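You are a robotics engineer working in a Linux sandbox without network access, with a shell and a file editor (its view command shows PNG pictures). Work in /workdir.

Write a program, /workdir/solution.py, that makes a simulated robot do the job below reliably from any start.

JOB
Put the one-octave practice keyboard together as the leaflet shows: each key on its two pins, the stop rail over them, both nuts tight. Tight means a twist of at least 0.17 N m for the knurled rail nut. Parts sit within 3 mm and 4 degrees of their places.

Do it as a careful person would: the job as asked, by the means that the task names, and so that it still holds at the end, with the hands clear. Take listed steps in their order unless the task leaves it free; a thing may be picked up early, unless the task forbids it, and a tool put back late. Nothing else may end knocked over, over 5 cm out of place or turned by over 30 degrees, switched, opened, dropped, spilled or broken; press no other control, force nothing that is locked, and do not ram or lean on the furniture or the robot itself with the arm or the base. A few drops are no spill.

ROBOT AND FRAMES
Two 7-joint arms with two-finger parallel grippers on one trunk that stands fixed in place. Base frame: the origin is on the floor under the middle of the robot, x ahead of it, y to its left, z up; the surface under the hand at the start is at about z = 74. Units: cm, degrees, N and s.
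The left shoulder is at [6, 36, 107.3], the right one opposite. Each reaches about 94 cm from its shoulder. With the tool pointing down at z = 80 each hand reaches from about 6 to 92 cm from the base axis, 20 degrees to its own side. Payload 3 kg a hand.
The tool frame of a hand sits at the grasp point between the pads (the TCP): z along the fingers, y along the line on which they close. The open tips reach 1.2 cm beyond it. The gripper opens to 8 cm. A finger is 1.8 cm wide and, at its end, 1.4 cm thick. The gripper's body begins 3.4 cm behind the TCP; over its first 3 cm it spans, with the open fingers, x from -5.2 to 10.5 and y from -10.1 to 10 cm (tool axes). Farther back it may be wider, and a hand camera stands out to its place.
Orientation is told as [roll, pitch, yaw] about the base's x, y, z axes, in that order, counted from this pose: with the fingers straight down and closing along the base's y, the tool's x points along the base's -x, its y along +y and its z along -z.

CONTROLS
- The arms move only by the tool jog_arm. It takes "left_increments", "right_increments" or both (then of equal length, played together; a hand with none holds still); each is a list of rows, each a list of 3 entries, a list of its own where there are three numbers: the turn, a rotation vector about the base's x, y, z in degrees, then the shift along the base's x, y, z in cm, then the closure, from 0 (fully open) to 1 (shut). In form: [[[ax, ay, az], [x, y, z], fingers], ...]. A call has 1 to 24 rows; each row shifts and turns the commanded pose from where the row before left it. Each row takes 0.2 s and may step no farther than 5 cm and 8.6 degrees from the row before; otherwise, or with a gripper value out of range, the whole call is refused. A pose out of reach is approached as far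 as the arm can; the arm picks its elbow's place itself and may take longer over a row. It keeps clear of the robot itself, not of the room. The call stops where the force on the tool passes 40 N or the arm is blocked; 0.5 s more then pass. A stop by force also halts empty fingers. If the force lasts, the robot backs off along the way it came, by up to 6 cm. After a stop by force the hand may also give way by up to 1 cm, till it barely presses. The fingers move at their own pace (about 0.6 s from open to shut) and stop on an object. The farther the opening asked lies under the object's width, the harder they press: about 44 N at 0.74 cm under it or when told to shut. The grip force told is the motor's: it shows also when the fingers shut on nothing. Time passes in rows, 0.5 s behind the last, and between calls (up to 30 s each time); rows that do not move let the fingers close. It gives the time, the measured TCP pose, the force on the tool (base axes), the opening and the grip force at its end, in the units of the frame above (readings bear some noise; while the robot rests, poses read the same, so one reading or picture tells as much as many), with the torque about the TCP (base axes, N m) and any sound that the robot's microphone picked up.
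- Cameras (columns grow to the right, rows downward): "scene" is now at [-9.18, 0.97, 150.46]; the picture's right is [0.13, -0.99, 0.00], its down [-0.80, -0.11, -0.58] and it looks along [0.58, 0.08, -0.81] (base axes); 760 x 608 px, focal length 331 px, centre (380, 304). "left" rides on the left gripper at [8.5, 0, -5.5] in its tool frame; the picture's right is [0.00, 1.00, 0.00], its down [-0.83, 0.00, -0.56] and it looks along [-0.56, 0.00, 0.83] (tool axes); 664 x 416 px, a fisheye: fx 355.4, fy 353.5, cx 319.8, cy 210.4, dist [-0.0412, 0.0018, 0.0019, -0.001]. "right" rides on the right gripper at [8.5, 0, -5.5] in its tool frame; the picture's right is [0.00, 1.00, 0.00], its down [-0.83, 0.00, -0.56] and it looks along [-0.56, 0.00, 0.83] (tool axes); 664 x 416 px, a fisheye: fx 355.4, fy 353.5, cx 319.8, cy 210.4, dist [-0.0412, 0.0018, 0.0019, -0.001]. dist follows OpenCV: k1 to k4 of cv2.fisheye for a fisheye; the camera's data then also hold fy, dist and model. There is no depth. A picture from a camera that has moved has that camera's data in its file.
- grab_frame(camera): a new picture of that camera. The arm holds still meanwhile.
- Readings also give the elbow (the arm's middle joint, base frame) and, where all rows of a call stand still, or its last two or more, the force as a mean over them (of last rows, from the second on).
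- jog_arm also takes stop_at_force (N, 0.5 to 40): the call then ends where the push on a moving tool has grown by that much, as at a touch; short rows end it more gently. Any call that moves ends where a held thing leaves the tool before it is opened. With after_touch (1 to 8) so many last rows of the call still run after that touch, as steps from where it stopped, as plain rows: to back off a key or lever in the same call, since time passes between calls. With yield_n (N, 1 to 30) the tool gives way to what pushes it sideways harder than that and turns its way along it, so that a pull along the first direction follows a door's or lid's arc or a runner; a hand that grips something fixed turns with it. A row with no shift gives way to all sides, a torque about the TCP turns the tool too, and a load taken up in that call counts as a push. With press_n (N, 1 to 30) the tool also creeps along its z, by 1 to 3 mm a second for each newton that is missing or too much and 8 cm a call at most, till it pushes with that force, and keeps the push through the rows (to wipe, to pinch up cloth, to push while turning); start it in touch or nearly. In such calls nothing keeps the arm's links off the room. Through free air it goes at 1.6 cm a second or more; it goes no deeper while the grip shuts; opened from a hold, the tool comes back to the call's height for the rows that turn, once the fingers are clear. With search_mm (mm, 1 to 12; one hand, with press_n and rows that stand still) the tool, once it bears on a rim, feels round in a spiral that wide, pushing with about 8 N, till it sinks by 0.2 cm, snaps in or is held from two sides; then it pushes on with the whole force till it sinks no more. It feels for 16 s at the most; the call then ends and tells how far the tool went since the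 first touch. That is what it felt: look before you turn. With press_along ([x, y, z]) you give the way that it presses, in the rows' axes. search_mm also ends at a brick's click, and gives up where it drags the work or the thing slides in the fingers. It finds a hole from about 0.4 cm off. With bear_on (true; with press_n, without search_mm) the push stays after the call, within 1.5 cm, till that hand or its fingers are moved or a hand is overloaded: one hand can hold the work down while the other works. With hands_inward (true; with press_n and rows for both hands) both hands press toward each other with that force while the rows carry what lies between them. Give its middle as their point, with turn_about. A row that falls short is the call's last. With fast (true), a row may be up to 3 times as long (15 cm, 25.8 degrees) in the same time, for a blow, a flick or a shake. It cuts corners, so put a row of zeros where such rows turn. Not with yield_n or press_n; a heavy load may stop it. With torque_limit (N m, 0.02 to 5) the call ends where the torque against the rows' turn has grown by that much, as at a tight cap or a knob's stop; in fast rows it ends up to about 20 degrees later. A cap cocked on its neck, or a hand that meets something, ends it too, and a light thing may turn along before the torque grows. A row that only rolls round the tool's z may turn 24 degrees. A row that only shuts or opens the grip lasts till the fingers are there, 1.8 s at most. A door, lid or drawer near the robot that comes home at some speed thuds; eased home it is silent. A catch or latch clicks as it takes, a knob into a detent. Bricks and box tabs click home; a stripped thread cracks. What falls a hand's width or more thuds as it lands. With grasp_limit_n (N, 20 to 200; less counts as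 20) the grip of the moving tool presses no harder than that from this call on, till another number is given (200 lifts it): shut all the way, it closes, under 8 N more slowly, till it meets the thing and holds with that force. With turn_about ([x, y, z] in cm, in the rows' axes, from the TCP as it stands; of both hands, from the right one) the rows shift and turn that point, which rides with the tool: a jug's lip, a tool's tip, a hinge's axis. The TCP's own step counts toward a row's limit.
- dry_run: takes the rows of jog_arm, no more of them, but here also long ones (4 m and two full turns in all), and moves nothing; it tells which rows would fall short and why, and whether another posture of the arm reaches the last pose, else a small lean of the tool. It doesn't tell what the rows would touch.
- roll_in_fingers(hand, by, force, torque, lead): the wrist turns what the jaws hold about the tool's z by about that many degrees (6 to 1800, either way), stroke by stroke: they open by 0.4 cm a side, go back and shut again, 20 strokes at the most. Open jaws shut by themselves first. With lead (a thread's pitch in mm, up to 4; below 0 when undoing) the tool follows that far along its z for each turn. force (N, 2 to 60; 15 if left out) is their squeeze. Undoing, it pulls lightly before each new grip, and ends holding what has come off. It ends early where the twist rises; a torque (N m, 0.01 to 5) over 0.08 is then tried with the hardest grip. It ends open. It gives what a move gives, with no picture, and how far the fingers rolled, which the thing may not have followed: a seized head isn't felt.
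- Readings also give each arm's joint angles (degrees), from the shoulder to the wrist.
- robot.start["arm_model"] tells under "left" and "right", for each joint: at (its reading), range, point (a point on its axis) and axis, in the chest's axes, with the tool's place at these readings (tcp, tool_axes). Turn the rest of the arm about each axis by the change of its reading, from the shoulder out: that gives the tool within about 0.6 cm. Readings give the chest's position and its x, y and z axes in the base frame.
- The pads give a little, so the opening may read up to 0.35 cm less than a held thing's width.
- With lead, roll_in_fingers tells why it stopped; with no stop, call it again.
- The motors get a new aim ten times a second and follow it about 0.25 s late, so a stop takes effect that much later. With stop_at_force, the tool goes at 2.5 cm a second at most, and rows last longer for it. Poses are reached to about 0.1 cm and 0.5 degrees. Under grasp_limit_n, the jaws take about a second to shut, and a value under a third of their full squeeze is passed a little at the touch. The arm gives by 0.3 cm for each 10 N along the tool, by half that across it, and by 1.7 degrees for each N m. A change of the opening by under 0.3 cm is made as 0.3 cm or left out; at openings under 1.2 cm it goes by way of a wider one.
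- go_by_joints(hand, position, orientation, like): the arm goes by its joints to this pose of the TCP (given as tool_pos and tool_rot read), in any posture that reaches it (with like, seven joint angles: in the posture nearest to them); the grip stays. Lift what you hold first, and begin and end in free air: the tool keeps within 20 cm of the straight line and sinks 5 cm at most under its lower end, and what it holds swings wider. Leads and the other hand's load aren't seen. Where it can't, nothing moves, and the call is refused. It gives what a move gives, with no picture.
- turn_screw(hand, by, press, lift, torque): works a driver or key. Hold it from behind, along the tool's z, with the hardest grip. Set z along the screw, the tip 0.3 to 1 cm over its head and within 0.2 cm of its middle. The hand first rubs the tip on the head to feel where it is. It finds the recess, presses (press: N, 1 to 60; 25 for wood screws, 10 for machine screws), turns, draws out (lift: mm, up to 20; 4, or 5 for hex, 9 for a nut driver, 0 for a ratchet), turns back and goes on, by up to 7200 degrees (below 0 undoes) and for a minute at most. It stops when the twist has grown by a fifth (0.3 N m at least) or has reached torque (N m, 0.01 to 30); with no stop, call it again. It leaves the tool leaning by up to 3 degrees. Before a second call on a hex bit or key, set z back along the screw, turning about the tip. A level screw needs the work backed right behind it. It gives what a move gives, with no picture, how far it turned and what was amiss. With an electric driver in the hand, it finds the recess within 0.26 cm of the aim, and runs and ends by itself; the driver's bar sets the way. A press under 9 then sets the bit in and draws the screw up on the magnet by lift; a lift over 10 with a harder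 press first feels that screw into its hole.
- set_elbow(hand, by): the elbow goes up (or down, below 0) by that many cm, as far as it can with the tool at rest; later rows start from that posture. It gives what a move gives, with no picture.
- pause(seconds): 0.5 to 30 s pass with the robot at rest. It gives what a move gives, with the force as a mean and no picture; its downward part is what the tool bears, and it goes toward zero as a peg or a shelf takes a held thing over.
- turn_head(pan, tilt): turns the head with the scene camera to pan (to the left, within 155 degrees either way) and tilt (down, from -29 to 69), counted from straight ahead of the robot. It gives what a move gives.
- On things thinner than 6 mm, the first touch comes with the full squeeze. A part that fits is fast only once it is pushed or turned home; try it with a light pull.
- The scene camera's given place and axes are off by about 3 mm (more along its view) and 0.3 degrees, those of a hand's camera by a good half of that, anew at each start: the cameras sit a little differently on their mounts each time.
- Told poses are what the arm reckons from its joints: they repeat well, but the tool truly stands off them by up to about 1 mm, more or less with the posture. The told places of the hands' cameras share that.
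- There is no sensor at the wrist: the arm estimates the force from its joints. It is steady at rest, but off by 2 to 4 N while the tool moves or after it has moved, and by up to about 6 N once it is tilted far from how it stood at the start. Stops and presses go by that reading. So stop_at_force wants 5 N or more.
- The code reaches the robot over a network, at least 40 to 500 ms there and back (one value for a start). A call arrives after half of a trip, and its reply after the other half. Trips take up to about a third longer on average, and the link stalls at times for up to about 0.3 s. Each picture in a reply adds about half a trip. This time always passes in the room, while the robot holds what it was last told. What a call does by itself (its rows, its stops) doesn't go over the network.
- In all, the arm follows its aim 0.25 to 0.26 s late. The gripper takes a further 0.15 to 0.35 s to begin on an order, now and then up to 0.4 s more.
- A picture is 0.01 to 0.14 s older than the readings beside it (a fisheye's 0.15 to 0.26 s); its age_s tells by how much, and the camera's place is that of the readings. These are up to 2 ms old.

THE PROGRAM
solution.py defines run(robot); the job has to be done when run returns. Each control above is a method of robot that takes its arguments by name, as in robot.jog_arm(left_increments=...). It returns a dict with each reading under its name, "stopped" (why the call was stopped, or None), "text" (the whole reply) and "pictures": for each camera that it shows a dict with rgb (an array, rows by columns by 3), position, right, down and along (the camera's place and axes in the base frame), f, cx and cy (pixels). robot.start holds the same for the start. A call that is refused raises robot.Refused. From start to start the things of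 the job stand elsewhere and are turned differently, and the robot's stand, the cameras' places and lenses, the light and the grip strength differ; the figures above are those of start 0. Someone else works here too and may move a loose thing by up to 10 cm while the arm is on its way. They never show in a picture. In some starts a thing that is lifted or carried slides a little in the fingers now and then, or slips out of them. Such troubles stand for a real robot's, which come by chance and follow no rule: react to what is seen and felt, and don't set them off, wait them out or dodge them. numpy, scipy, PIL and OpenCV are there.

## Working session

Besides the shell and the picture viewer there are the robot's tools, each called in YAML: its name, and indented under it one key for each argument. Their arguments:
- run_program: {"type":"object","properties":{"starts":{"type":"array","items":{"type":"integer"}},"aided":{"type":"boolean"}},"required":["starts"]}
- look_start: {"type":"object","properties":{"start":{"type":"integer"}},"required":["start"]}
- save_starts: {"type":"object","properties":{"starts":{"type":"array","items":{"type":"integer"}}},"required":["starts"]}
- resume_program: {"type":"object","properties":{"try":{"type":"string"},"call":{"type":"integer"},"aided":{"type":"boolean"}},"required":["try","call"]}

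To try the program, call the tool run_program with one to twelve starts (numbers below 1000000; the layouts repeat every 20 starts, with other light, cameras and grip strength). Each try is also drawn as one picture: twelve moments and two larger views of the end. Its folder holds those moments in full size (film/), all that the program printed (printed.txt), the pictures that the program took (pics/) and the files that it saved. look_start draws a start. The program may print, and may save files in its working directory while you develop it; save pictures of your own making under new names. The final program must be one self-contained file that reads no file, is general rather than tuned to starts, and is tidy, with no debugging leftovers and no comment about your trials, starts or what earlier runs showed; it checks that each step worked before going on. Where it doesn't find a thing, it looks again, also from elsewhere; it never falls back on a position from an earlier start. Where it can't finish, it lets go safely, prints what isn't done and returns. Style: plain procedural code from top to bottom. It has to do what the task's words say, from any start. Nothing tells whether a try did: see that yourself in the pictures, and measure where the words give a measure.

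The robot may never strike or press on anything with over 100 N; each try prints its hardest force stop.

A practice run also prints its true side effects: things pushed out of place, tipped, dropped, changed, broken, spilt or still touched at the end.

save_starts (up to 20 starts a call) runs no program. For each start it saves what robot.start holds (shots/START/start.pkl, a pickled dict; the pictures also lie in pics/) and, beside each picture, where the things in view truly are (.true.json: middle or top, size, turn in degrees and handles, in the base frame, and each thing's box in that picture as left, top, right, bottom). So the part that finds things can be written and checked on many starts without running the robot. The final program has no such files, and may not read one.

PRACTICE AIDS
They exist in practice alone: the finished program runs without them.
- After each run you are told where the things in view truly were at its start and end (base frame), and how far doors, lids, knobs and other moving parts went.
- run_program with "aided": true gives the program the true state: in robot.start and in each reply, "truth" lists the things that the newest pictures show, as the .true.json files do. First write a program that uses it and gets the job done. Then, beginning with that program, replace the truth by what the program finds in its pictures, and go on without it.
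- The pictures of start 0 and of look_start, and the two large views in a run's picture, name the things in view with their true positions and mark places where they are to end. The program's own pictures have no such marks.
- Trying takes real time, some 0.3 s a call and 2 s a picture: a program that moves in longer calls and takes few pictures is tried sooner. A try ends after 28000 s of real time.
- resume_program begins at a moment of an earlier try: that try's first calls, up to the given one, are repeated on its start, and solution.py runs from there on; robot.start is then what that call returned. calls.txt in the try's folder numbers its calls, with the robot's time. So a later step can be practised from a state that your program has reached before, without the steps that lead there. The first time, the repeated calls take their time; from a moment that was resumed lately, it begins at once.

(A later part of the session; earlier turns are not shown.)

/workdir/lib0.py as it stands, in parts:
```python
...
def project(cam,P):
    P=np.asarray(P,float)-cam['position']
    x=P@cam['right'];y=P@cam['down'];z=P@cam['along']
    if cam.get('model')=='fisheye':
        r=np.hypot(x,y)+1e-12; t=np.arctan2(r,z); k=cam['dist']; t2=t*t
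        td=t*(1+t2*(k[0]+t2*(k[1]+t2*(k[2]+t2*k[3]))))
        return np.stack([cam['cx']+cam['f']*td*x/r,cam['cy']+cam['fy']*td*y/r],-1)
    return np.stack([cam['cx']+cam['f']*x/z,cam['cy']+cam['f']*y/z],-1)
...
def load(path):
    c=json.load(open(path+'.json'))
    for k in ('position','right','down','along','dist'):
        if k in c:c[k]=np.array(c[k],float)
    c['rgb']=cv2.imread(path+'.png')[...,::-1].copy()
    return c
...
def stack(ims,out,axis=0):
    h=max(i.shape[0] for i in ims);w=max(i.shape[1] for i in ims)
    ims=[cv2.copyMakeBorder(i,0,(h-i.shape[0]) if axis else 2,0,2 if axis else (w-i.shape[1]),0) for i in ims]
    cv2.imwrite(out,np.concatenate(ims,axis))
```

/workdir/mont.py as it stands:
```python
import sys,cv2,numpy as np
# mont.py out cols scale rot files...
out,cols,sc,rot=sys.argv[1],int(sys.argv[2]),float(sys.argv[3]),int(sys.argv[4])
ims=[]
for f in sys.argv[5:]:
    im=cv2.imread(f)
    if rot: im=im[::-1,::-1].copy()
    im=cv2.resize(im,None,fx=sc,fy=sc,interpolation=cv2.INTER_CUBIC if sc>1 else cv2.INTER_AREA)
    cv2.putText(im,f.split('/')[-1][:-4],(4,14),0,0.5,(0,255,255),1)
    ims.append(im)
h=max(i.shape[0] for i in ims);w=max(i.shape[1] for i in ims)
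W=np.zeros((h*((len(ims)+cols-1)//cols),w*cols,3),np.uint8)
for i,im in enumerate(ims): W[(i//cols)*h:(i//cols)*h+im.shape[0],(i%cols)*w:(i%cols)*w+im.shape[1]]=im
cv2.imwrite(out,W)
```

run_program:
  starts: [0,12]
  aided: true

```text
start 0: the program ran to its end; ended at 100 s after 88 calls; force stops 0; side effects: none; picture: runs/004_start0/film.png
truly, at the start (base frame, cm): keyboard frame middle [45.4, 0.9, 78.0], turned -89.0 degrees; yellow-dotted white key middle [44.4, 17.6, 74.9], turned -85.0 degrees; black key middle [55.1, 23.3, 75.4], turned -84.0 degrees; blue-dotted white key middle [45.2, 28.9, 74.9], turned -89.0 degrees; red-dotted white key middle [43.1, 35.7, 74.9], turned -91.0 degrees; black key middle [48.2, 39.9, 75.4], turned -90.0 degrees; green-dotted white key middle [45.2, 54.3, 74.9], turned -152.0 degrees; black key middle [47.1, -13.0, 75.4], turned -90.0 degrees; purple-dotted white key middle [53.8, -47.4, 74.9], turned 93.0 degrees; black key middle [45.9, -22.1, 75.4], turned -86.0 degrees; orange-dotted white key middle [63.3, -30.5, 74.9], turned -171.0 degrees; black key middle [40.4, -31.1, 75.4], turned -83.0 degrees; teal-dotted white key middle [44.9, -37.7, 74.9], turned -83.0 degrees; key stop rail middle [73.1, 36.8, 74.7], turned -45.0 degrees; knurled rail nut middle [54.5, -26.6, 74.7], turned 169.0 degrees; knurled rail nut middle [54.9, -17.3, 74.7], turned 33.0 degrees
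truly, at the end (base frame, cm): keyboard frame middle [45.4, 0.9, 78.0], turned -89.0 degrees; yellow-dotted white key middle [44.4, 17.6, 74.9], turned -85.0 degrees; black key middle [55.1, 23.3, 75.4], turned -84.0 degrees; blue-dotted white key middle [45.2, 28.9, 74.9], turned -89.0 degrees; red-dotted white key middle [43.1, 35.7, 74.9], turned -91.0 degrees; black key middle [48.2, 39.9, 75.4], turned -90.0 degrees; green-dotted white key middle [45.2, 54.3, 74.9], turned -152.0 degrees; black key middle [47.1, -13.0, 75.4], turned -90.0 degrees; purple-dotted white key middle [53.8, -47.4, 74.9], turned 93.0 degrees; black key middle [45.9, -22.1, 75.4], turned -86.0 degrees; orange-dotted white key middle [63.3, -30.5, 74.9], turned -171.0 degrees; black key middle [40.4, -31.1, 75.4], turned -83.0 degrees; teal-dotted white key middle [44.9, -37.7, 74.9], turned -83.0 degrees; key stop rail middle [73.1, 36.8, 74.7], turned -45.0 degrees; knurled rail nut middle [54.5, -26.6, 74.7], turned 169.0 degrees; knurled rail nut middle [54.9, -17.3, 74.7], turned 33.0 degrees
5.5]}, {'name': 'knurled rail nut', 'centre': [54.9, -17.3, 74.7], 'size': [2.5, 2.5, 1.5], 'yaw': 33.0, 'tilt': 0, 'foot_top_z': [74.0, 75.5]}], 'pictures': {}}
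{'stopped': None, 'text': 'every row is in reach', 'every row is in reach': '', 'truth': [{'name': 'keyboard frame', 'centre': [45.4, 0.9, 78.0], 'size': [22.8, 28.2, 8.1], 'yaw': -89.0, 'tilt': 0, 'foot_top_z': [74.0, 82.1]}, {'name': 'yellow-dotted white key', 'centre': [44.4, 17.6, 74.9], 'size': [2.2, 26.0, 1.8], 'yaw': -85.0, 'tilt': 0, 'foot_top_z': [74.0, 75.8]}, {'name': 'black key', 'centre': [55.1, 23.3, 75.4], 'size': [1.2, 20.8, 2.9], 'yaw': -84.0, 'tilt': 0, 'foot_top_z': [74.0, 76.9]}, {'name': 'blue-dotted white key', 'centre': [45.2, 28.9, 74.9], 'size': [2.2, 26.0, 1.8], 'yaw': -89.0, 'tilt': 0, 'foot_top_z': [74.0, 75.8]}, {'name': 'red-dotted white key', 'centre': [43.1, 35.7, 74.9], 'size': [2.2, 26.0, 1.8], 'yaw': -91.0, 'tilt': 0, 'foot_top_z': [74.0, 75.8]}, {'name': 'black key', 'centre': [48.2, 39.9, 75.4], 'size': [1.2, 20.8, 2.9], 'yaw': -90.0, 'tilt': 0, 'foot_top_z': [74.0, 76.9]}, {'name': 'green-dotted white key', 'centre': [45.2, 54.3, 74.9], 'size': [2.4, 26.0, 1.8], 'yaw': -152.0, 'tilt': 0, 'foot_top_z': [74.0, 75.8]}, {'name': 'black key', 'centre': [47.1, -13.0, 75.4], 'size': [1.2, 20.8, 2.9], 'yaw': -90.0, 'tilt': 0, 'foot_top_z': [74.0, 76.9]}, {'name': 'purple-dotted white key', 'centre': [53.8, -47.4, 74.9], 'size': [2.2, 26.0, 1.8], 'yaw': 93.0, 'tilt': 0, 'foot_top_z': [74.0, 75.8]}, {'name': 'black key', 'centre': [45.9, -22.1, 75.4], 'size': [1.2, 20.8, 2.9], 'yaw': -86.0, 'tilt': 0, 'foot_top_z': [74.0, 76.9]}, {'name': 'orange-dotted white key', 'centre': [63.3, -30.5, 74.9], 'size': [2.2, 26.0, 1.8], 'yaw': -171.0, 'tilt': 0, 'foot_top_z': [74.0, 75.8]}, {'name': 'black key', 'centre': [40.4, -31.1, 75.4], 'size': [1.2, 20.8, 2.9], 'yaw': -83.0, 'tilt': 0, 'foot_top_z': [74.0, 76.9]}, {'name': 'teal-dotted white key', 'centre':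 [44.9, -37.7, 74.9], 'size': [2.2, 26.0, 1.8], 'yaw': -83.0, 'tilt': 0, 'foot_top_z': [74.0, 75.8]}, {'name': 'key stop rail', 'centre': [73.1, 36.8, 74.7], 'size': [22.8, 1.8, 1.4], 'yaw': -45.0, 'tilt': 0, 'foot_top_z': [74.0, 75.4]}, {'name': 'knurled rail nut', 'centre': [54.5, -26.6, 74.7], 'size': [2.5, 2.5, 1.5], 'yaw': 169.0, 'tilt': 0, 'foot_top_z': [74.0, 75.5]}, {'name': 'knurled rail nut', 'centre': [54.9, -17.3, 74.7], 'size': [2.5, 2.5, 1.5], 'yaw': 33.0, 'tilt': 0, 'foot_top_z': [74.0, 75.5]}], 'pictures': {}}

start 12: the program ran to its end; ended at 115 s after 88 calls; force stops 0; side effects: none; picture: runs/004_start12/film.png
truly, at the start (base frame, cm): keyboard frame middle [55.1, 2.8, 78.0], turned -85.0 degrees; yellow-dotted white key middle [54.6, 19.1, 74.9], turned -87.0 degrees; black key middle [58.4, 23.5, 75.4], turned -92.0 degrees; blue-dotted white key middle [52.5, 29.1, 74.9], turned -85.0 degrees; red-dotted white key middle [54.9, 35.3, 74.9], turned -88.0 degrees; black key middle [55.6, 39.8, 75.4], turned -88.0 degrees; green-dotted white key middle [52.8, 50.6, 74.9], turned -123.0 degrees; black key middle [58.3, -13.7, 75.4], turned -94.0 degrees; purple-dotted white key middle [54.5, -17.7, 74.9], turned -90.0 degrees; black key middle [55.3, -23.6, 75.4], turned -79.0 degrees; orange-dotted white key middle [52.1, -32.9, 74.9], turned -95.0 degrees; black key middle [76.9, -30.6, 75.4], turned -134.0 degrees; teal-dotted white key middle [53.6, -50.4, 74.9], turned -51.0 degrees; key stop rail middle [77.3, 28.6, 74.7], turned 105.0 degrees; knurled rail nut middle [83.4, -1.1, 74.7], turned 175.0 degrees; knurled rail nut middle [73.7, -15.8, 74.7], turned -139.0 degrees
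truly, at the end (base frame, cm): keyboard frame middle [55.1, 2.8, 78.0], turned -85.0 degrees; yellow-dotted white key middle [54.6, 19.1, 74.9], turned -87.0 degrees; black key middle [58.4, 23.5, 75.4], turned -92.0 degrees; blue-dotted white key middle [52.5, 29.1, 74.9], turned -85.0 degrees; red-dotted white key middle [54.9, 35.3, 74.9], turned -88.0 degrees; black key middle [55.6, 39.8, 75.4], turned -88.0 degrees; green-dotted white key middle [52.8, 50.6, 74.9], turned -123.0 degrees; black key middle [58.3, -13.7, 75.4], turned -94.0 degrees; purple-dotted white key middle [54.5, -17.7, 74.9], turned -90.0 degrees; black key middle [55.3, -23.6, 75.4], turned -79.0 degrees; orange-dotted white key middle [52.1, -32.9, 74.9], turned -95.0 degrees; black key middle [76.9, -30.6, 75.4], turned -134.0 degrees; teal-dotted white key middle [53.6, -50.4, 74.9], turned -51.0 degrees; key stop rail middle [77.3, 28.6, 74.7], turned 105.0 degrees; knurled rail nut middle [83.4, -1.1, 74.7], turned 175.0 degrees; knurled rail nut middle [73.7, -15.8, 74.7], turned -139.0 degrees
}, {'name': 'knurled rail nut', 'centre': [73.7, -15.8, 74.7], 'size': [2.5, 2.5, 1.5], 'yaw': -139.0, 'tilt': 0, 'foot_top_z': [74.0, 75.5]}], 'pictures': {}}
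{'stopped': None, 'text': 'every row is in reach', 'every row is in reach': '', 'truth': [{'name': 'keyboard frame', 'centre': [55.1, 2.8, 78.0], 'size': [22.8, 28.2, 8.1], 'yaw': -85.0, 'tilt': 0, 'foot_top_z': [74.0, 82.1]}, {'name': 'yellow-dotted white key', 'centre': [54.6, 19.1, 74.9], 'size': [2.2, 26.0, 1.8], 'yaw': -87.0, 'tilt': 0, 'foot_top_z': [74.0, 75.8]}, {'name': 'black key', 'centre': [58.4, 23.5, 75.4], 'size': [1.2, 20.8, 2.9], 'yaw': -92.0, 'tilt': 0, 'foot_top_z': [74.0, 76.9]}, {'name': 'blue-dotted white key', 'centre': [52.5, 29.1, 74.9], 'size': [2.2, 26.0, 1.8], 'yaw': -85.0, 'tilt': 0, 'foot_top_z': [74.0, 75.8]}, {'name': 'red-dotted white key', 'centre': [54.9, 35.3, 74.9], 'size': [2.2, 26.0, 1.8], 'yaw': -88.0, 'tilt': 0, 'foot_top_z': [74.0, 75.8]}, {'name': 'black key', 'centre': [55.6, 39.8, 75.4], 'size': [1.2, 20.8, 2.9], 'yaw': -88.0, 'tilt': 0, 'foot_top_z': [74.0, 76.9]}, {'name': 'green-dotted white key', 'centre': [52.8, 50.6, 74.9], 'size': [2.4, 26.0, 1.8], 'yaw': -123.0, 'tilt': 0, 'foot_top_z': [74.0, 75.8]}, {'name': 'black key', 'centre': [58.3, -13.7, 75.4], 'size': [1.2, 20.8, 2.9], 'yaw': -94.0, 'tilt': 0, 'foot_top_z': [74.0, 76.9]}, {'name': 'purple-dotted white key', 'centre': [54.5, -17.7, 74.9], 'size': [2.2, 26.0, 1.8], 'yaw': -90.0, 'tilt': 0, 'foot_top_z': [74.0, 75.8]}, {'name': 'black key', 'centre': [55.3, -23.6, 75.4], 'size': [1.2, 20.8, 2.9], 'yaw': -79.0, 'tilt': 0, 'foot_top_z': [74.0, 76.9]}, {'name': 'orange-dotted white key', 'centre': [52.1, -32.9, 74.9], 'size': [2.2, 26.0, 1.8], 'yaw': -95.0, 'tilt': 0, 'foot_top_z': [74.0, 75.8]}, {'name': 'black key', 'centre': [76.9, -30.6, 75.4], 'size': [1.2, 20.8, 2.9], 'yaw': -134.0, 'tilt': 0, 'foot_top_z': [74.0, 76.9]}, {'name': 'teal-dotted white key', 'centre':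 [53.6, -50.4, 74.9], 'size': [2.2, 26.0, 1.8], 'yaw': -51.0, 'tilt': 0, 'foot_top_z': [74.0, 75.8]}, {'name': 'key stop rail', 'centre': [77.3, 28.6, 74.7], 'size': [22.8, 1.8, 1.4], 'yaw': 105.0, 'tilt': 0, 'foot_top_z': [74.0, 75.4]}, {'name': 'knurled rail nut', 'centre': [83.4, -1.1, 74.7], 'size': [2.5, 2.5, 1.5], 'yaw': 175.0, 'tilt': 0, 'foot_top_z': [74.0, 75.5]}, {'name': 'knurled rail nut', 'centre': [73.7, -15.8, 74.7], 'size': [2.5, 2.5, 1.5], 'yaw': -139.0, 'tilt': 0, 'foot_top_z': [74.0, 75.5]}], 'pictures': {}}
```

```bash
cd /workdir; head -1 runs/004_start0/printed.txt | cut -c1-500; p=runs/004_start12/pics; f=($(ls $p/*.png | grep -v 000_)); echo ${#f[@]}; python3 mont.py tmp/a.png 3 1 1 ${f[@]:0:12}
```

```text
{'stopped': None, 'text': 'right hand would fall short: row 1, 2 (row 1: the arm is stretched; short by 10.3 cm and 0.0 degrees; no clear posture reaches the last pose from here)', 'right hand would fall short': 'row 1, 2 (row 1: the arm is stretched; short by 10.3 cm and 0.0 degrees; no clear posture reaches the last pose from here)', 'truth': [{'name': 'keyboard frame', 'centre': [45.4, 0.9, 78.0], 'size': [22.8, 28.2, 8.1], 'yaw': -89.0, 'tilt': 0, 'foot_top_z': [74.0, 82.1]}, {'name': 'yello
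38
```

View /workdir/tmp/a.png

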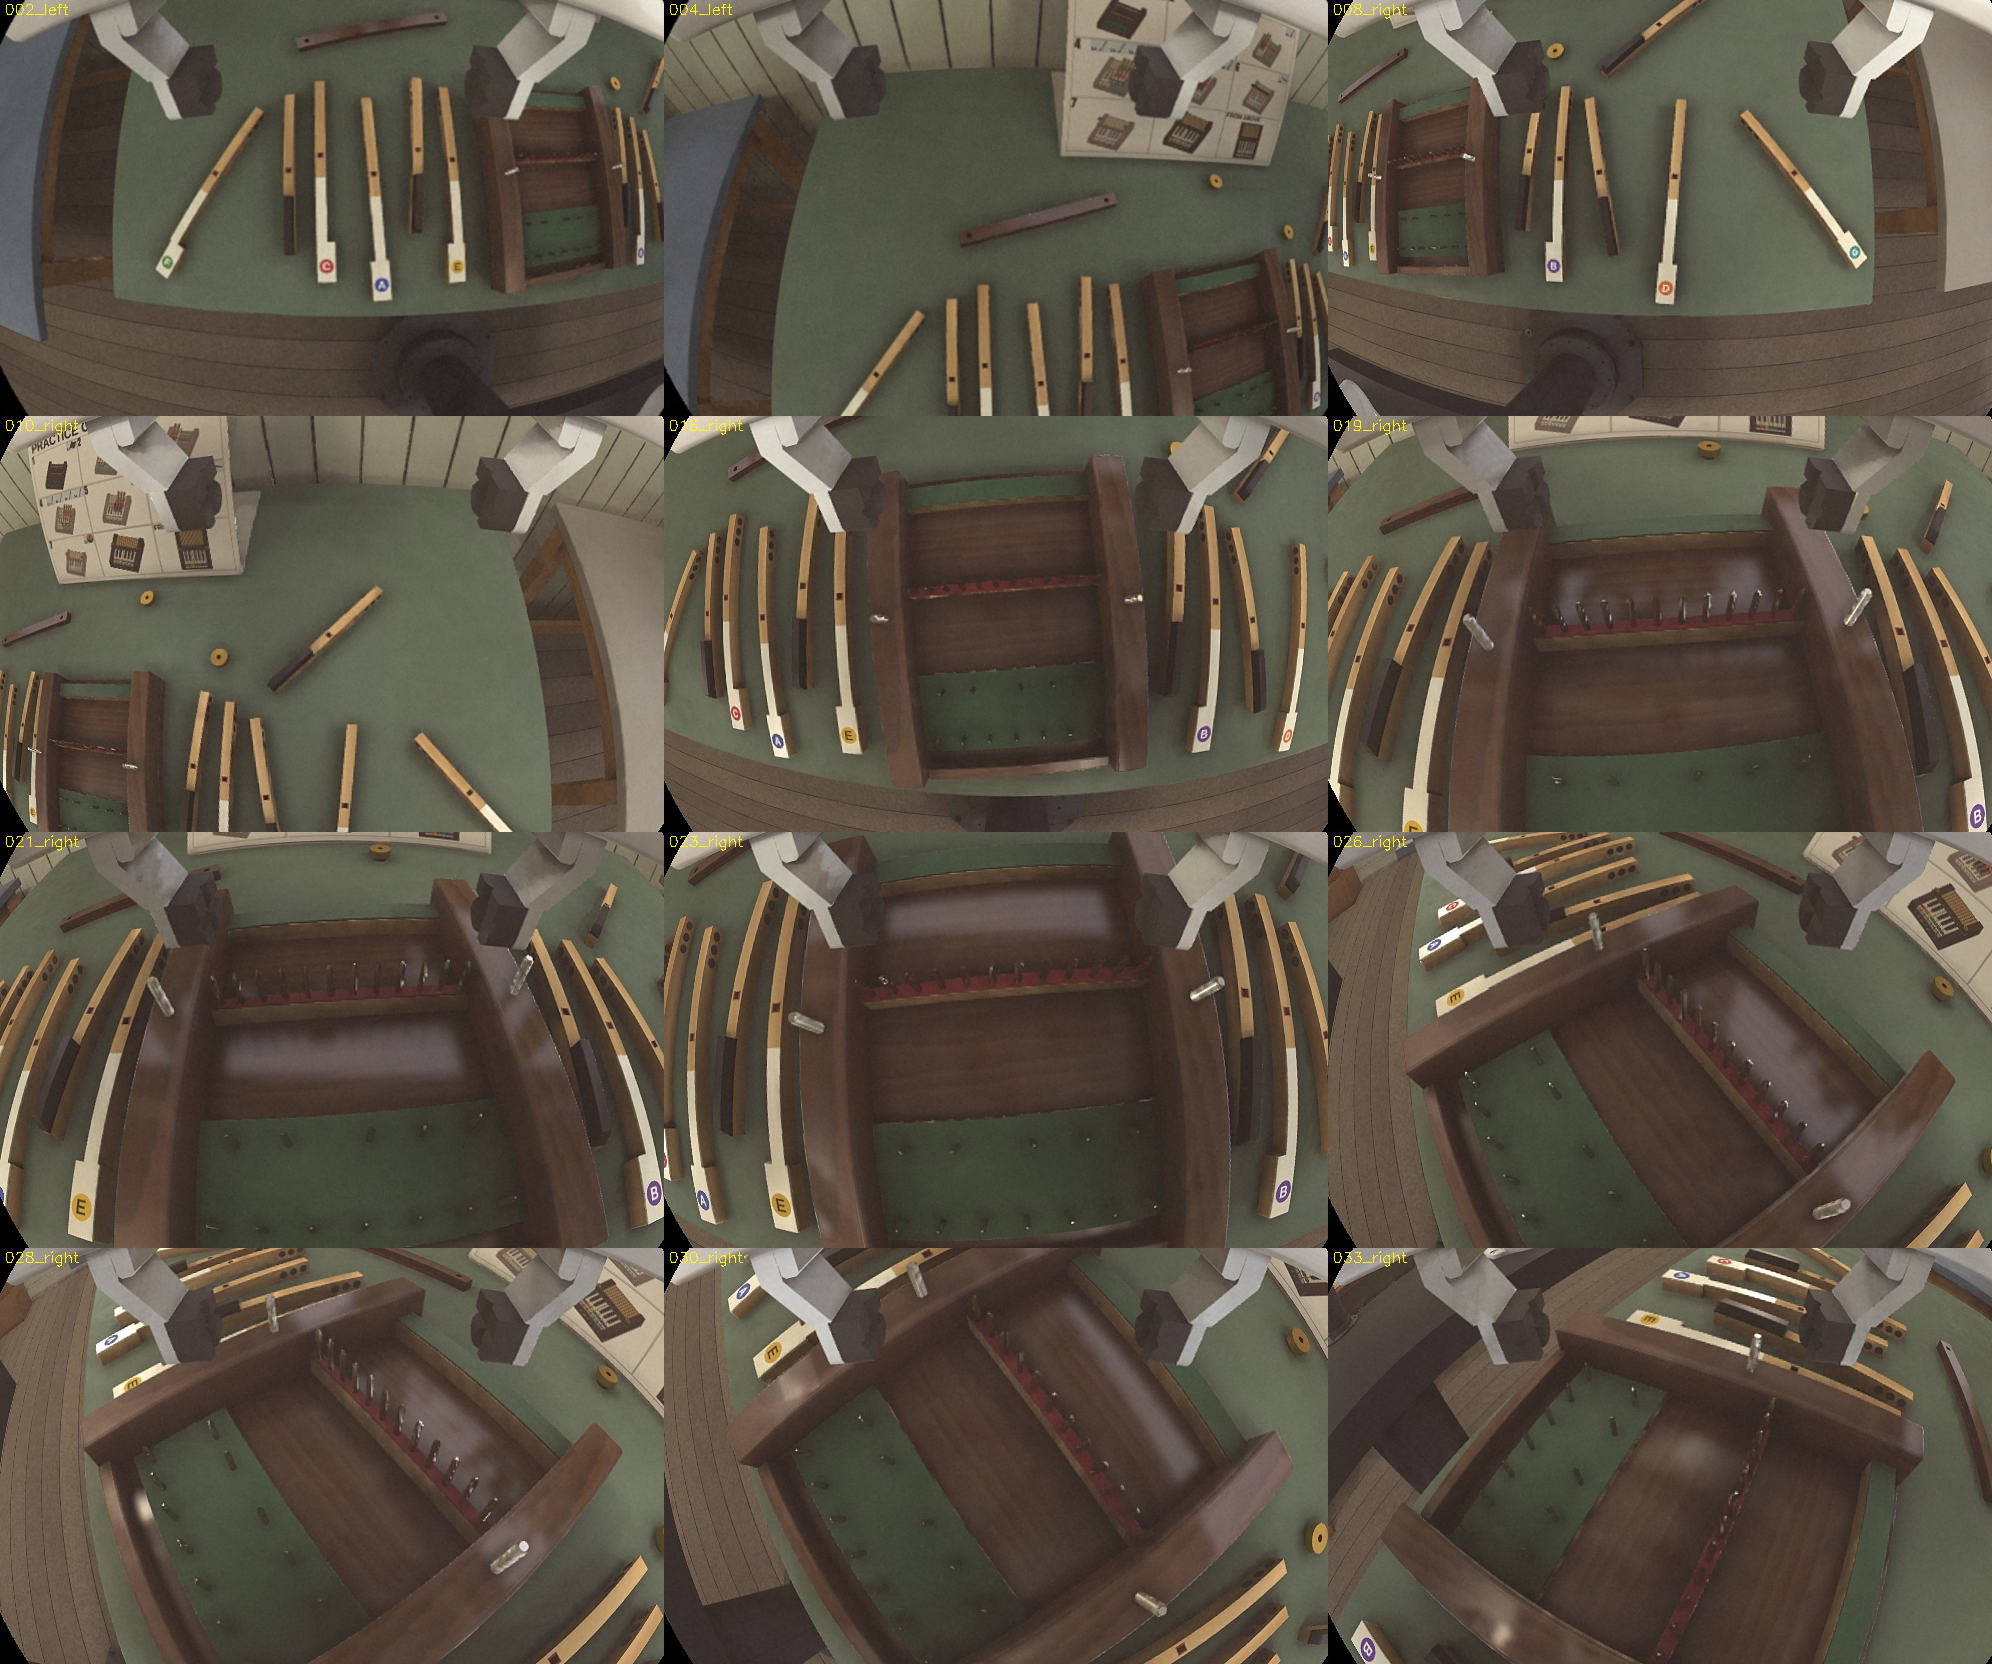

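```bash
cd /workdir; cat > fitlib.py <<'EOF'
import numpy as np, cv2, glob, json
from scipy.spatial.transform import Rotation as Rot
from scipy.ndimage import gaussian_filter1d
def pose(xyz=(0,0,0),rv=(0,0,0)):
    T=np.eye(4);T[:3,:3]=Rot.from_rotvec(rv,degrees=True).as_matrix();T[:3,3]=xyz;return T
def apply(T,P): return np.asarray(P,float)@T[:3,:3].T+T[:3,3]
inv=np.linalg.inv
def mkview(c,hand,gap=8):
    T=np.eye(4);T[:3,0]=c['right'];T[:3,1]=c['down'];T[:3,2]=c['along'];T[:3,3]=c['position']
    u,_,vt=np.linalg.svd(T[:3,:3]);T[:3,:3]=u@vt
    rgb=c['rgb'].astype(np.float32);r,g,b=rgb[...,0],rgb[...,1],rgb[...,2]
    return dict(c,T=T,hand=hand,gap=gap,feat=np.dstack([(r+2*g+b)/4,2.5*(r-g),1.2*(b-g)]))
def pix(v,P):
    x,y,z=P[...,0],P[...,1],P[...,2]
    r=np.hypot(x,y)+1e-12;t=np.arctan2(r,z);k=v['dist'];t2=t*t
    s=t*(1+t2*(k[0]+t2*(k[1]+t2*(k[2]+t2*k[3]))))/r
    return np.stack([v['cx']+v['f']*s*x,v['cy']+v['fy']*s*y],-1)
CAM_IN_TOOL=np.array([[0,-.8267,-.5626,8.5],[1,0,0,0],[0,-.5626,.8267,-5.5],[0,0,0,1.]])
def blocked(eye,P,boxes):
    d=P-eye;d=np.where(np.abs(d)<1e-9,1e-9,d);out=np.zeros(len(P),bool)
    for lo,hi in boxes:
        a=(np.array(lo)-eye)/d;b=(np.array(hi)-eye)/d
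        t0=np.minimum(a,b).max(1);t1=np.maximum(a,b).min(1)
        out|=(t0<t1)&(t0<1)&(t1>0)
    return out
def hand_boxes(gap):
    g=gap/2;B=[((-2.6,-10.5,-10),(2.6,10.5,-3.1))]
    for s in (1,-1):
        for (x,y0,y1,z0,z1) in ((1.15,-.15,1.7,-1.0,1.45),(1.3,.3,2.3,-1.8,-.5),(1.3,.9,3,-3.4,-1.3)):
            ys=sorted((s*(g+y0),s*(g+y1)));B.append(((-x,ys[0],z0),(x,ys[1],z1)))
    return B
def in_view(v,Pc):
    uv=pix(v,Pc);h,w=v['rgb'].shape[:2]
    ok=(uv[:,0]>8)&(uv[:,0]<w-9)&(uv[:,1]>6)&(uv[:,1]<h-7)&(np.hypot(uv[:,0]-v['cx'],uv[:,1]-v['cy'])<355)
    return ok&~blocked(CAM_IN_TOOL[:3,3],apply(CAM_IN_TOOL,Pc),hand_boxes(v['gap']))
def search(v,Pc,Dc,reach,wts):
    uv=pix(v,Pc);t=pix(v,Pc+0.02*Dc)-uv;t/=np.linalg.norm(t,axis=1)[:,None]+1e-12
    n=np.stack([-t[:,1],t[:,0]],1)
    s=np.arange(-reach-2,reach+2.01,.5);a=np.arange(-3,3.1,1.5)
    G=(uv[:,None,None]+s[None,:,None,None]*n[:,None,None]+a[None,None,:,None]*t[:,None,None]).astype(np.float32)
    prof=cv2.remap(v['feat'],G.reshape(len(uv),-1,2),None,cv2.INTER_LINEAR,borderMode=cv2.BORDER_REPLICATE).reshape(len(uv),len(s),len(a),3).mean(2)
    g=gaussian_filter1d(prof,1.6,axis=1,order=1)*2
    m=np.linalg.norm(g*wts[:,None,:],axis=2)
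    sc=m/(gaussian_filter1d(prof[...,0],3,axis=1)+20)*np.exp(-.5*(s/reach)**2)
    i=sc[:,4:-4].argmax(1)+4;k=np.arange(len(uv))
    l,c,r=m[k,i-1],m[k,i],m[k,i+1]
    off=s[i]+.5*np.clip((r-l)/(2*np.maximum(2*c-l-r,1e-6)),-1,1)
    good=(c>=.97*np.maximum(l,r))
    return uv+off[:,None]*n,n,c*good
EOF
cat > fitframe.py <<'EOF'
from fitlib import *
from lib0 import load
import sys,pickle
G0=dict(wo=11.4,zc=5.0,yb=14.1,yf=-14.1,wi=8.3,zf=1.8,f0=-11.8,f1=-4.4,zr=2.8,r0=2.7,r1=3.5,zb=2.7,b0=11.2,b1=13.2,zs=3.0,ys=-14.0)
names=list(G0)
def segs(g):
    S=[]
    for s in (-1,1):
        S+=[('outer',(s*11.4,-13.6,g['zc']),(s*11.4,13.6,g['zc']),(s,0,0),(1,1,1)),
            ('endb',(s*8.9,g['yb'],g['zc']),(s*11,g['yb'],g['zc']),(0,1,0),(1,1,1)),
            ('endf',(s*8.9,g['yf'],g['zc']),(s*11,g['yf'],g['zc']),(0,-1,0),(1,1,1)),
            ('fside',(s*g['wi'],-11.3,g['zf']),(s*g['wi'],-4.8,g['zf']),(s,0,0),(0,1,0)),
            ('bside',(s*g['wi'],11.5,g['zb']),(s*g['wi'],12.9,g['zb']),(s,0,0),(0,1,0))]
    for nm,y,z,d in (('f0',g['f0'],g['zf'],-1),('f1',g['f1'],g['zf'],1),('r0',g['r0'],g['zr'],-1),('r1',g['r1'],g['zr'],1),('b0',g['b0'],g['zb'],-1),('b1',g['b1'],g['zb'],1)):
        S.append((nm,(-7.8,y,z),(7.8,y,z),(0,d,0),(0,1,0)))
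    return S
def samples(g):
    P=[];D=[];O=[];W=[];L=[]
    for (nm,a,b,o,w),(_,a0,b0,_,_) in zip(segs(g),segs(G0)):
        n=int(np.linalg.norm(np.subtract(b0,a0))/0.45)+1
        P+=list(np.linspace(a,b,n));d=np.subtract(b,a);D+=[d/np.linalg.norm(d)]*n;O+=[o]*n;W+=[w]*n;L+=[nm]*n
    return np.array(P),np.array(D),np.array(O,float),np.array(W,float),np.array(L)
BOX=[((8.45,-14.05,0),(11.3,14.05,4.9)),((-11.3,-14.05,0),(-8.45,14.05,4.9)),((-8.4,-14,0),(8.4,-13,3.1)),((-8.4,2.9,0),(8.4,3.3,2.6))]
def run(dirs,poses):
    views=[]
    for k,d in enumerate(dirs):
        for f in sorted(glob.glob(d+'/pics/*_*t.png')):
            c=load(f[:-4])
            if c['position'][2]<110 and '000_' not in f:
                v=mkview(c,f.split('_')[-1][:-4]);v['k']=k;v['name']=f;views.append(v)
    ng=len(names);nk=len(dirs);nv=len(views)
    x=np.zeros(ng+nk*(6+12)+nv*6);sig=np.r_[[.5]*ng,np.tile([.3,.3,.03,.02,.02,1]+[.2,.2,.25,.2,.2,.2]*2,nk),np.tile([.04,.04,.04,.05,.05,.05],nv)]
    def Tc(x,i):
        v=views[i];o=ng+v['k']*18;F=pose(poses[v['k']][:2]+[74],[0,0,poses[v['k']][2]])@pose(x[o:o+3],x[o+3:o+6])
        o+=6 if v['hand']=='left' else 12;q=ng+nk*18+6*i
        return inv(v['T']@pose(x[o:o+3],x[o+3:o+6])@pose(x[q:q+3],x[q+3:q+6]))@F
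    geo=lambda x:{n:G0[n]+x[i] for i,n in enumerate(names)}
    for reach in (12,9,6,4,3,3,2,2):
        P,D,O,W,L=samples(geo(x));H=np.diag(1/sig**2);b=-x/sig**2;stats=[]
        dP=[]
        for j in range(ng):
            y=x.copy();y[j]+=1e-3;dP.append(samples(geo(y))[0])
        for i,v in enumerate(views):
            T=Tc(x,i);eye=inv(T)[:3,3];Pc=apply(T,P)
            ok=in_view(v,Pc)&~blocked(eye,P+[0,0,.1]-O*.15,BOX)
            facing=((eye-P)*O).sum(1)>0
            ok&=~(facing&np.isin(L,['outer','endb','endf','f0','f1','r0','r1','b0','b1']))
            uv,n,c=search(v,Pc[ok],D[ok]@T[:3,:3].T,reach,W[ok])
            r=((pix(v,Pc[ok])-uv)*n).sum(1)
            w=np.clip((c-1.5)/4,0,1)/(1+(r/(reach/4))**2)/1.5**2
            o=ng+v['k']*18;o2=o+(6 if v['hand']=='left' else 12);q=ng+nk*18+6*i
            idx=list(range(ng))+list(range(o,o+6))+list(range(o2,o2+6))+list(range(q,q+6));J=[]
            for j in idx:
                if j<ng: Q=apply(T,dP[j][ok])
                else: y=x.copy();y[j]+=1e-3;Q=apply(Tc(y,i),P[ok])
                J.append((((pix(v,Q)-uv)*n).sum(1)-r)/1e-3)
            J=np.array(J).T;H[np.ix_(idx,idx)]+=J.T@(J*w[:,None]);b[idx]-=J.T@(w*r)
            stats.append((L[ok],r,c));v['dbg']=(pix(v,Pc[ok]),uv,w);v['Tc']=T
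        x+=np.linalg.solve(H,b)
    sd=np.sqrt(np.diag(inv(H)))
    np.set_printoptions(precision=3,suppress=True,linewidth=160)
    print({n:(round(G0[n]+x[i],3),round(sd[i],3)) for i,n in enumerate(names)})
    for k in range(nk): o=ng+k*18;print('frame',x[o:o+6],'\n left',x[o+6:o+12],'\n right',x[o+12:o+18])
    E=x[ng+nk*18:].reshape(-1,6);print('view rms',np.sqrt((E**2).mean(0)),'max',abs(E).max(0))
    L=np.concatenate([s[0] for s in stats]);r=np.concatenate([s[1] for s in stats]);c=np.concatenate([s[2] for s in stats])
    for nm in np.unique(L): m=L==nm;print(nm,m.sum(),'med|r| %.2f'%np.median(abs(r[m])),'c %.1f'%np.median(c[m]))
    return views
if __name__=='__main__':
    views=run(['runs/004_start0','runs/004_start12'],[[45.4,.9,-89],[55.1,2.8,-85]])
    pickle.dump(views,open('tmp/views.pkl','wb'))
EOF
sed -i "s/(s\*11.4,-13.6,g\['zc'\]),(s\*11.4,13.6/(s*g['wo'],-13.6,g['zc']),(s*g['wo'],13.6/" fitframe.py; time python3 fitframe.py | sed 's/np.float64//g'
```

```text
{'wo': ((11.347), (0.013)), 'zc': ((5.111), (0.031)), 'yb': ((14.037), (0.137)), 'yf': ((-13.999), (0.137)), 'wi': ((8.338), (0.01)), 'zf': ((2.086), (0.032)), 'f0': ((-11.465), (0.136)), 'f1': ((-4.179), (0.136)), 'zr': ((3.177), (0.031)), 'r0': ((2.708), (0.136)), 'r1': ((3.508), (0.136)), 'zb': ((3.184), (0.033)), 'b0': ((10.79), (0.137)), 'b1': ((12.8), (0.137)), 'zs': ((3.0), (0.5)), 'ys': ((-14.0), (0.5))}
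frame [-0.047  0.009  0.019 -0.002 -0.001 -0.064] 
 left [-0.172 -0.064 -0.086 -0.201 -0.009  0.115] 
 right [ 0.077  0.041 -0.323 -0.174  0.185  0.203]
frame [-0.033 -0.076 -0.014  0.006 -0.003 -0.008] 
 left [-0.013 -0.053 -0.037 -0.055 -0.099 -0.027] 
 right [ 0.031  0.048  0.177  0.026  0.145 -0.186]
view rms [0.029 0.03  0.029 0.018 0.02  0.011] max [0.085 0.082 0.084 0.061 0.05  0.036]
b0 70 med|r| 0.09 c 13.0
b1 1518 med|r| 0.30 c 3.3
bside 289 med|r| 0.44 c 4.9
endb 262 med|r| 0.25 c 16.3
endf 230 med|r| 0.27 c 13.4
f0 1223 med|r| 0.16 c 10.1
f1 1162 med|r| 0.15 c 11.2
fside 1323 med|r| 0.40 c 4.0
outer 4851 med|r| 0.25 c 13.8
r0 770 med|r| 0.26 c 11.0
r1 1674 med|r| 0.24 c 10.0
real	0m7.749s
user	0m6.440s
sys	0m1.384s
```

```bash
cd /workdir; cat > sa.py <<'EOF'
from fitlib import *
from lib0 import stack
import pickle
from fitframe import BOX
views=pickle.load(open('tmp/views.pkl','rb'))
def sa(o,ex,ey,xr,yr,res,sel,gamma=.6,gain=1.3,occl=True):
    a=np.arange(xr[0],xr[1],1/res);b=np.arange(yr[1],yr[0],-1/res)
    P=np.array(o,float)+a[None,:,None]*np.array(ex,float)+b[:,None,None]*np.array(ey,float);sh=P.shape[:2];P=P.reshape(-1,3)
    acc=np.zeros((len(P),3));W=np.zeros(len(P))+1e-9
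    for v in views:
        eye=inv(v['Tc'])[:3,3]
        if not sel(eye):continue
        Pc=apply(v['Tc'],P);ok=in_view(v,Pc)
        if occl: ok&=~blocked(eye,P,BOX)
        uv=pix(v,Pc).astype(np.float32).reshape(*sh,2)
        im=cv2.remap(v['rgb'],uv,None,cv2.INTER_CUBIC).reshape(-1,3);w=ok/np.linalg.norm(Pc,axis=1)**3
        acc+=im*w[:,None];W+=w
    im=(acc/W[:,None]).reshape(*sh,3)[...,::-1];im=np.clip((im-25)*gain*1.6,0,255).astype(np.uint8).copy()
    for x in np.arange(np.ceil(xr[0]),xr[1],1):
        X=int(round((x-xr[0])*res));cv2.line(im,(X,0),(X,8),(0,255,255));cv2.putText(im,'%g'%x,(X-6,20),0,.4,(0,255,255))
    for y in np.arange(np.ceil(yr[0]*2)/2,yr[1],.5):
        Y=int(round((yr[1]-y)*res));cv2.line(im,(0,Y),(8,Y),(0,255,255));cv2.putText(im,'%g'%y,(10,Y+4),0,.4,(0,255,255))
    return im
if __name__=='__main__':
    ims=[sa([0,y,0],[1,0,0],[0,0,1],(-11.5,11.5),zr,80,lambda e:abs(e[1]-y)>5 and e[2]<21) for y,zr in ((3.1,(2.5,6.5)),(-10.3,(1.5,5)),(-5.7,(1.5,5)),(1.0,(4.5,9)))]
    stack(ims,'tmp/a.png')
EOF
python3 sa.py
```

```text
(no output)
```

View /workdir/tmp/a.png

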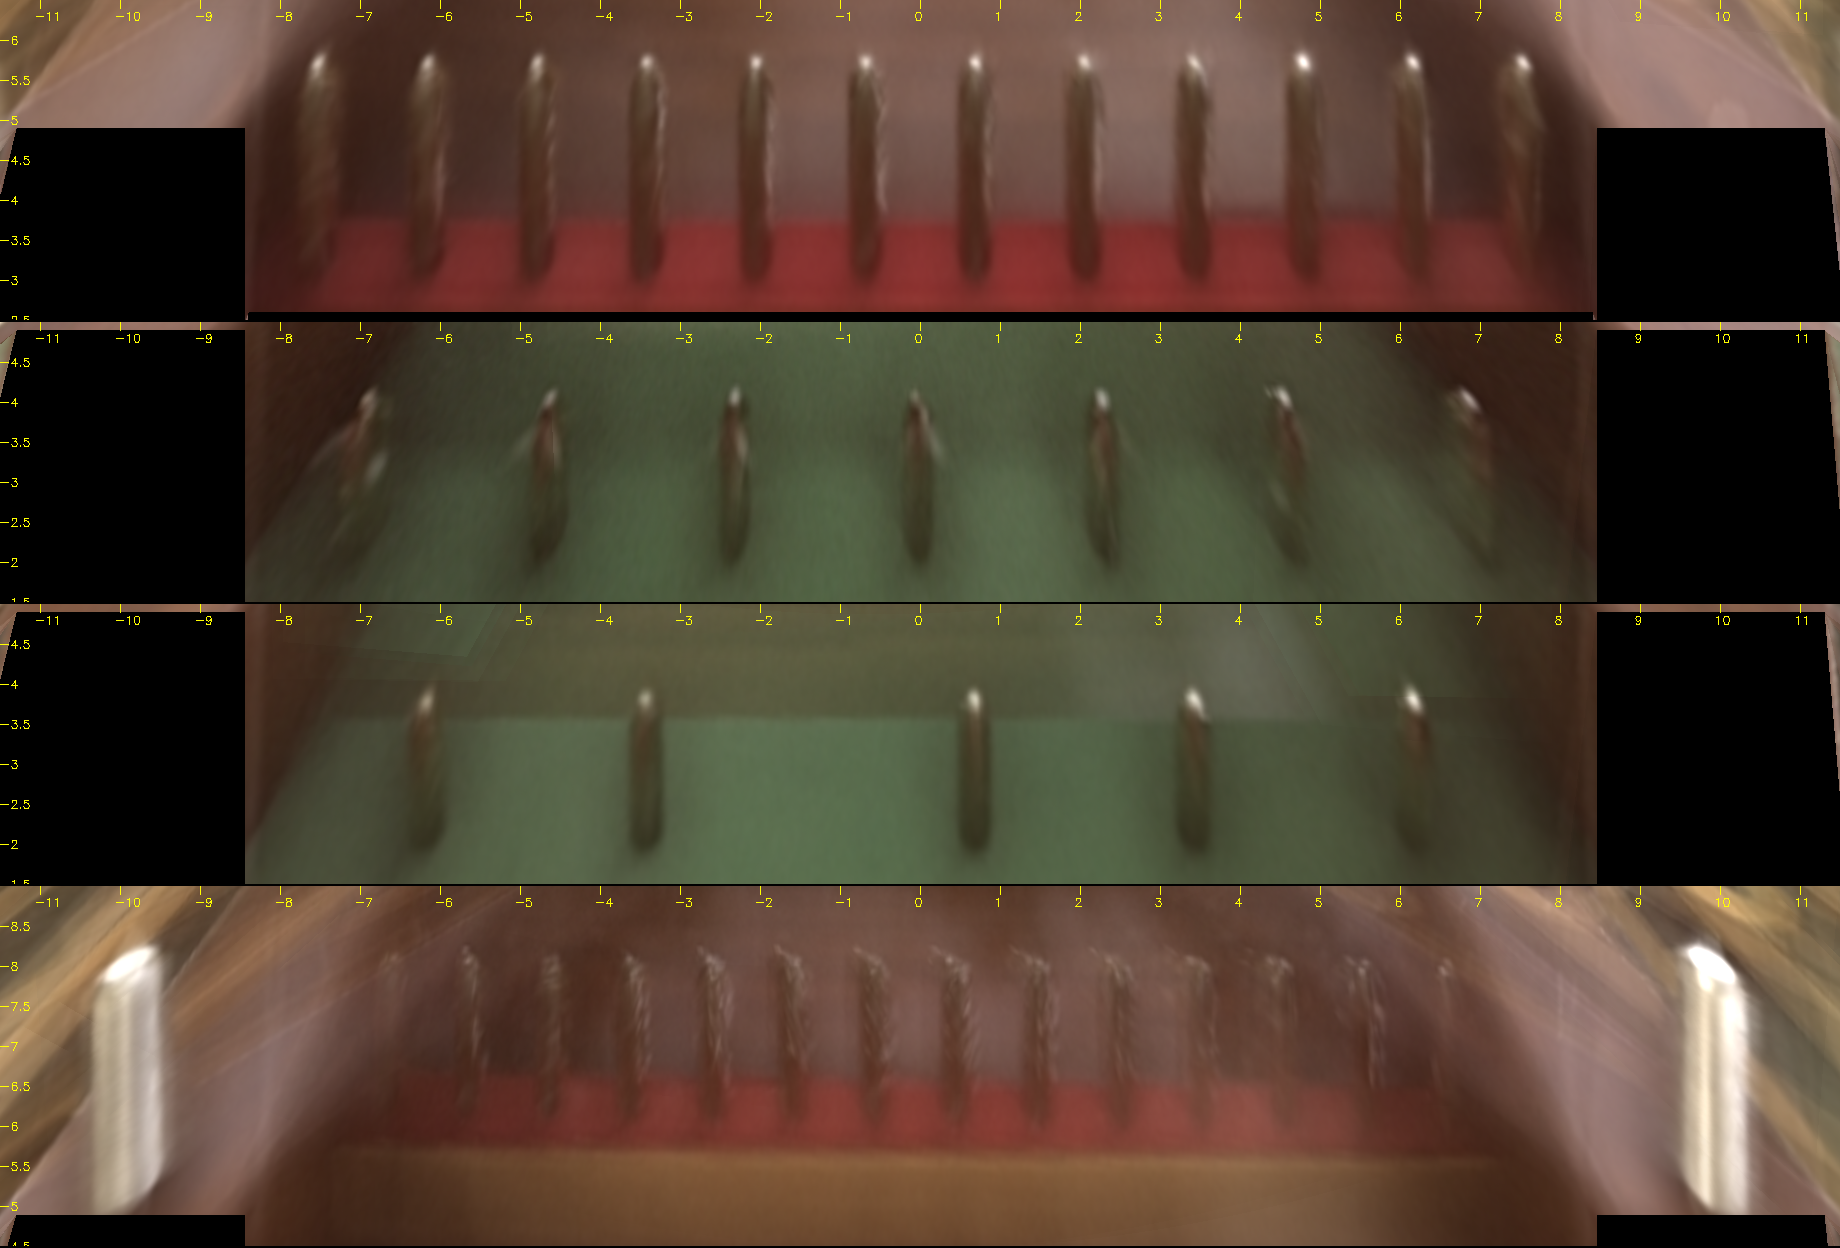

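```bash
cd /workdir; cat > sa2.py <<'EOF'
from sa import *
from scipy.optimize import minimize
def focus(c,name,n=41,half=.25):
    # brightest spot of the averaged views round c
    best=None
    for z in np.arange(c[2]-.3,c[2]+.31,.05):
        a=np.linspace(-half,half,n);P=np.stack(np.meshgrid(a+c[0],a+c[1],[z],indexing='ij'),-1).reshape(-1,3);acc=np.zeros(len(P));W=0
        for v in views:
            Pc=apply(v['Tc'],P)
            if not in_view(v,Pc[[0,-1]]).all() or blocked(inv(v['Tc'])[:3,3],np.array([c]),BOX)[0] or np.linalg.norm(Pc[0])>21:continue
            acc+=cv2.remap(v['feat'][...,0],pix(v,Pc).astype(np.float32)[None],None,cv2.INTER_CUBIC)[0];W+=1
        i=acc.argmax()
        if best is None or acc[i]/W>best[0]:best=(acc[i]/W,P[i])
    print(name,np.round(best[1],3),round(best[0]))
for i in (1,3,5,6,8,10): focus([(i-5.5)*1.37,3.1,5.75],'bal%d'%i)
for i in (1,3,6,8,10): focus([(i-5.5)*1.37,-5.7,3.85],'blk%d'%i)
for i in range(7): focus([(i-3)*2.35,-10.4,3.85],'wh%d'%i)
ims=[sa([0,0,z],[1,0,0],[0,1,0],(s*9.9-1.9,s*9.9+1.9),(-.2,2.3),110,lambda e:e[2]<21,gain=.7,occl=False) for s in (-1,1) for z in (8.1,5.2)]
stack(ims,'tmp/r1.png',1)
ims=[sa([x,0,0],[0,1,0],[0,0,1],(y-1.2,y+1.2),zr,110,lambda e:abs(e[0]-x)>4 and e[2]<21,gain=g,occl=False) for x,y,zr,g in ((9.9,1,(4.6,8.6),.7),(-9.9,1,(4.6,8.6),.7),(0.685,-5.7,(1.5,5),1.3),(0,-10.4,(1.5,5),1.3),(0.685,3.1,(2.5,6.5),1.3))]
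stack(ims,'tmp/r2.png',1)
stack([cv2.imread('tmp/r1.png'),cv2.imread('tmp/r2.png')],'tmp/a.png')
EOF
python3 sa2.py
```

```text
bal1 [-6.165  3.113  5.7  ] 100
bal3 [-3.438  3.125  5.7  ] 97
bal5 [-0.685  3.125  5.7  ] 108
bal6 [0.685 3.113 5.7  ] 113
bal8 [3.438 3.113 5.7  ] 113
bal10 [6.153 3.1   5.75 ] 111
blk1 [-6.153 -5.675  3.85 ] 104
blk3 [-3.425 -5.675  3.85 ] 102
blk6 [ 0.685 -5.688  3.8  ] 100
blk8 [ 3.425 -5.688  3.8  ] 104
blk10 [ 6.165 -5.675  3.8  ] 107
wh0 [ -7.038 -10.175   3.85 ] 124
wh1 [ -4.7   -10.162   3.85 ] 122
wh2 [ -2.35  -10.175   3.85 ] 143
wh3 [  0.    -10.175   3.85 ] 137
wh4 [  2.338 -10.175   3.85 ] 139
wh5 [  4.688 -10.175   3.85 ] 136
wh6 [  7.025 -10.175   3.85 ] 134
```

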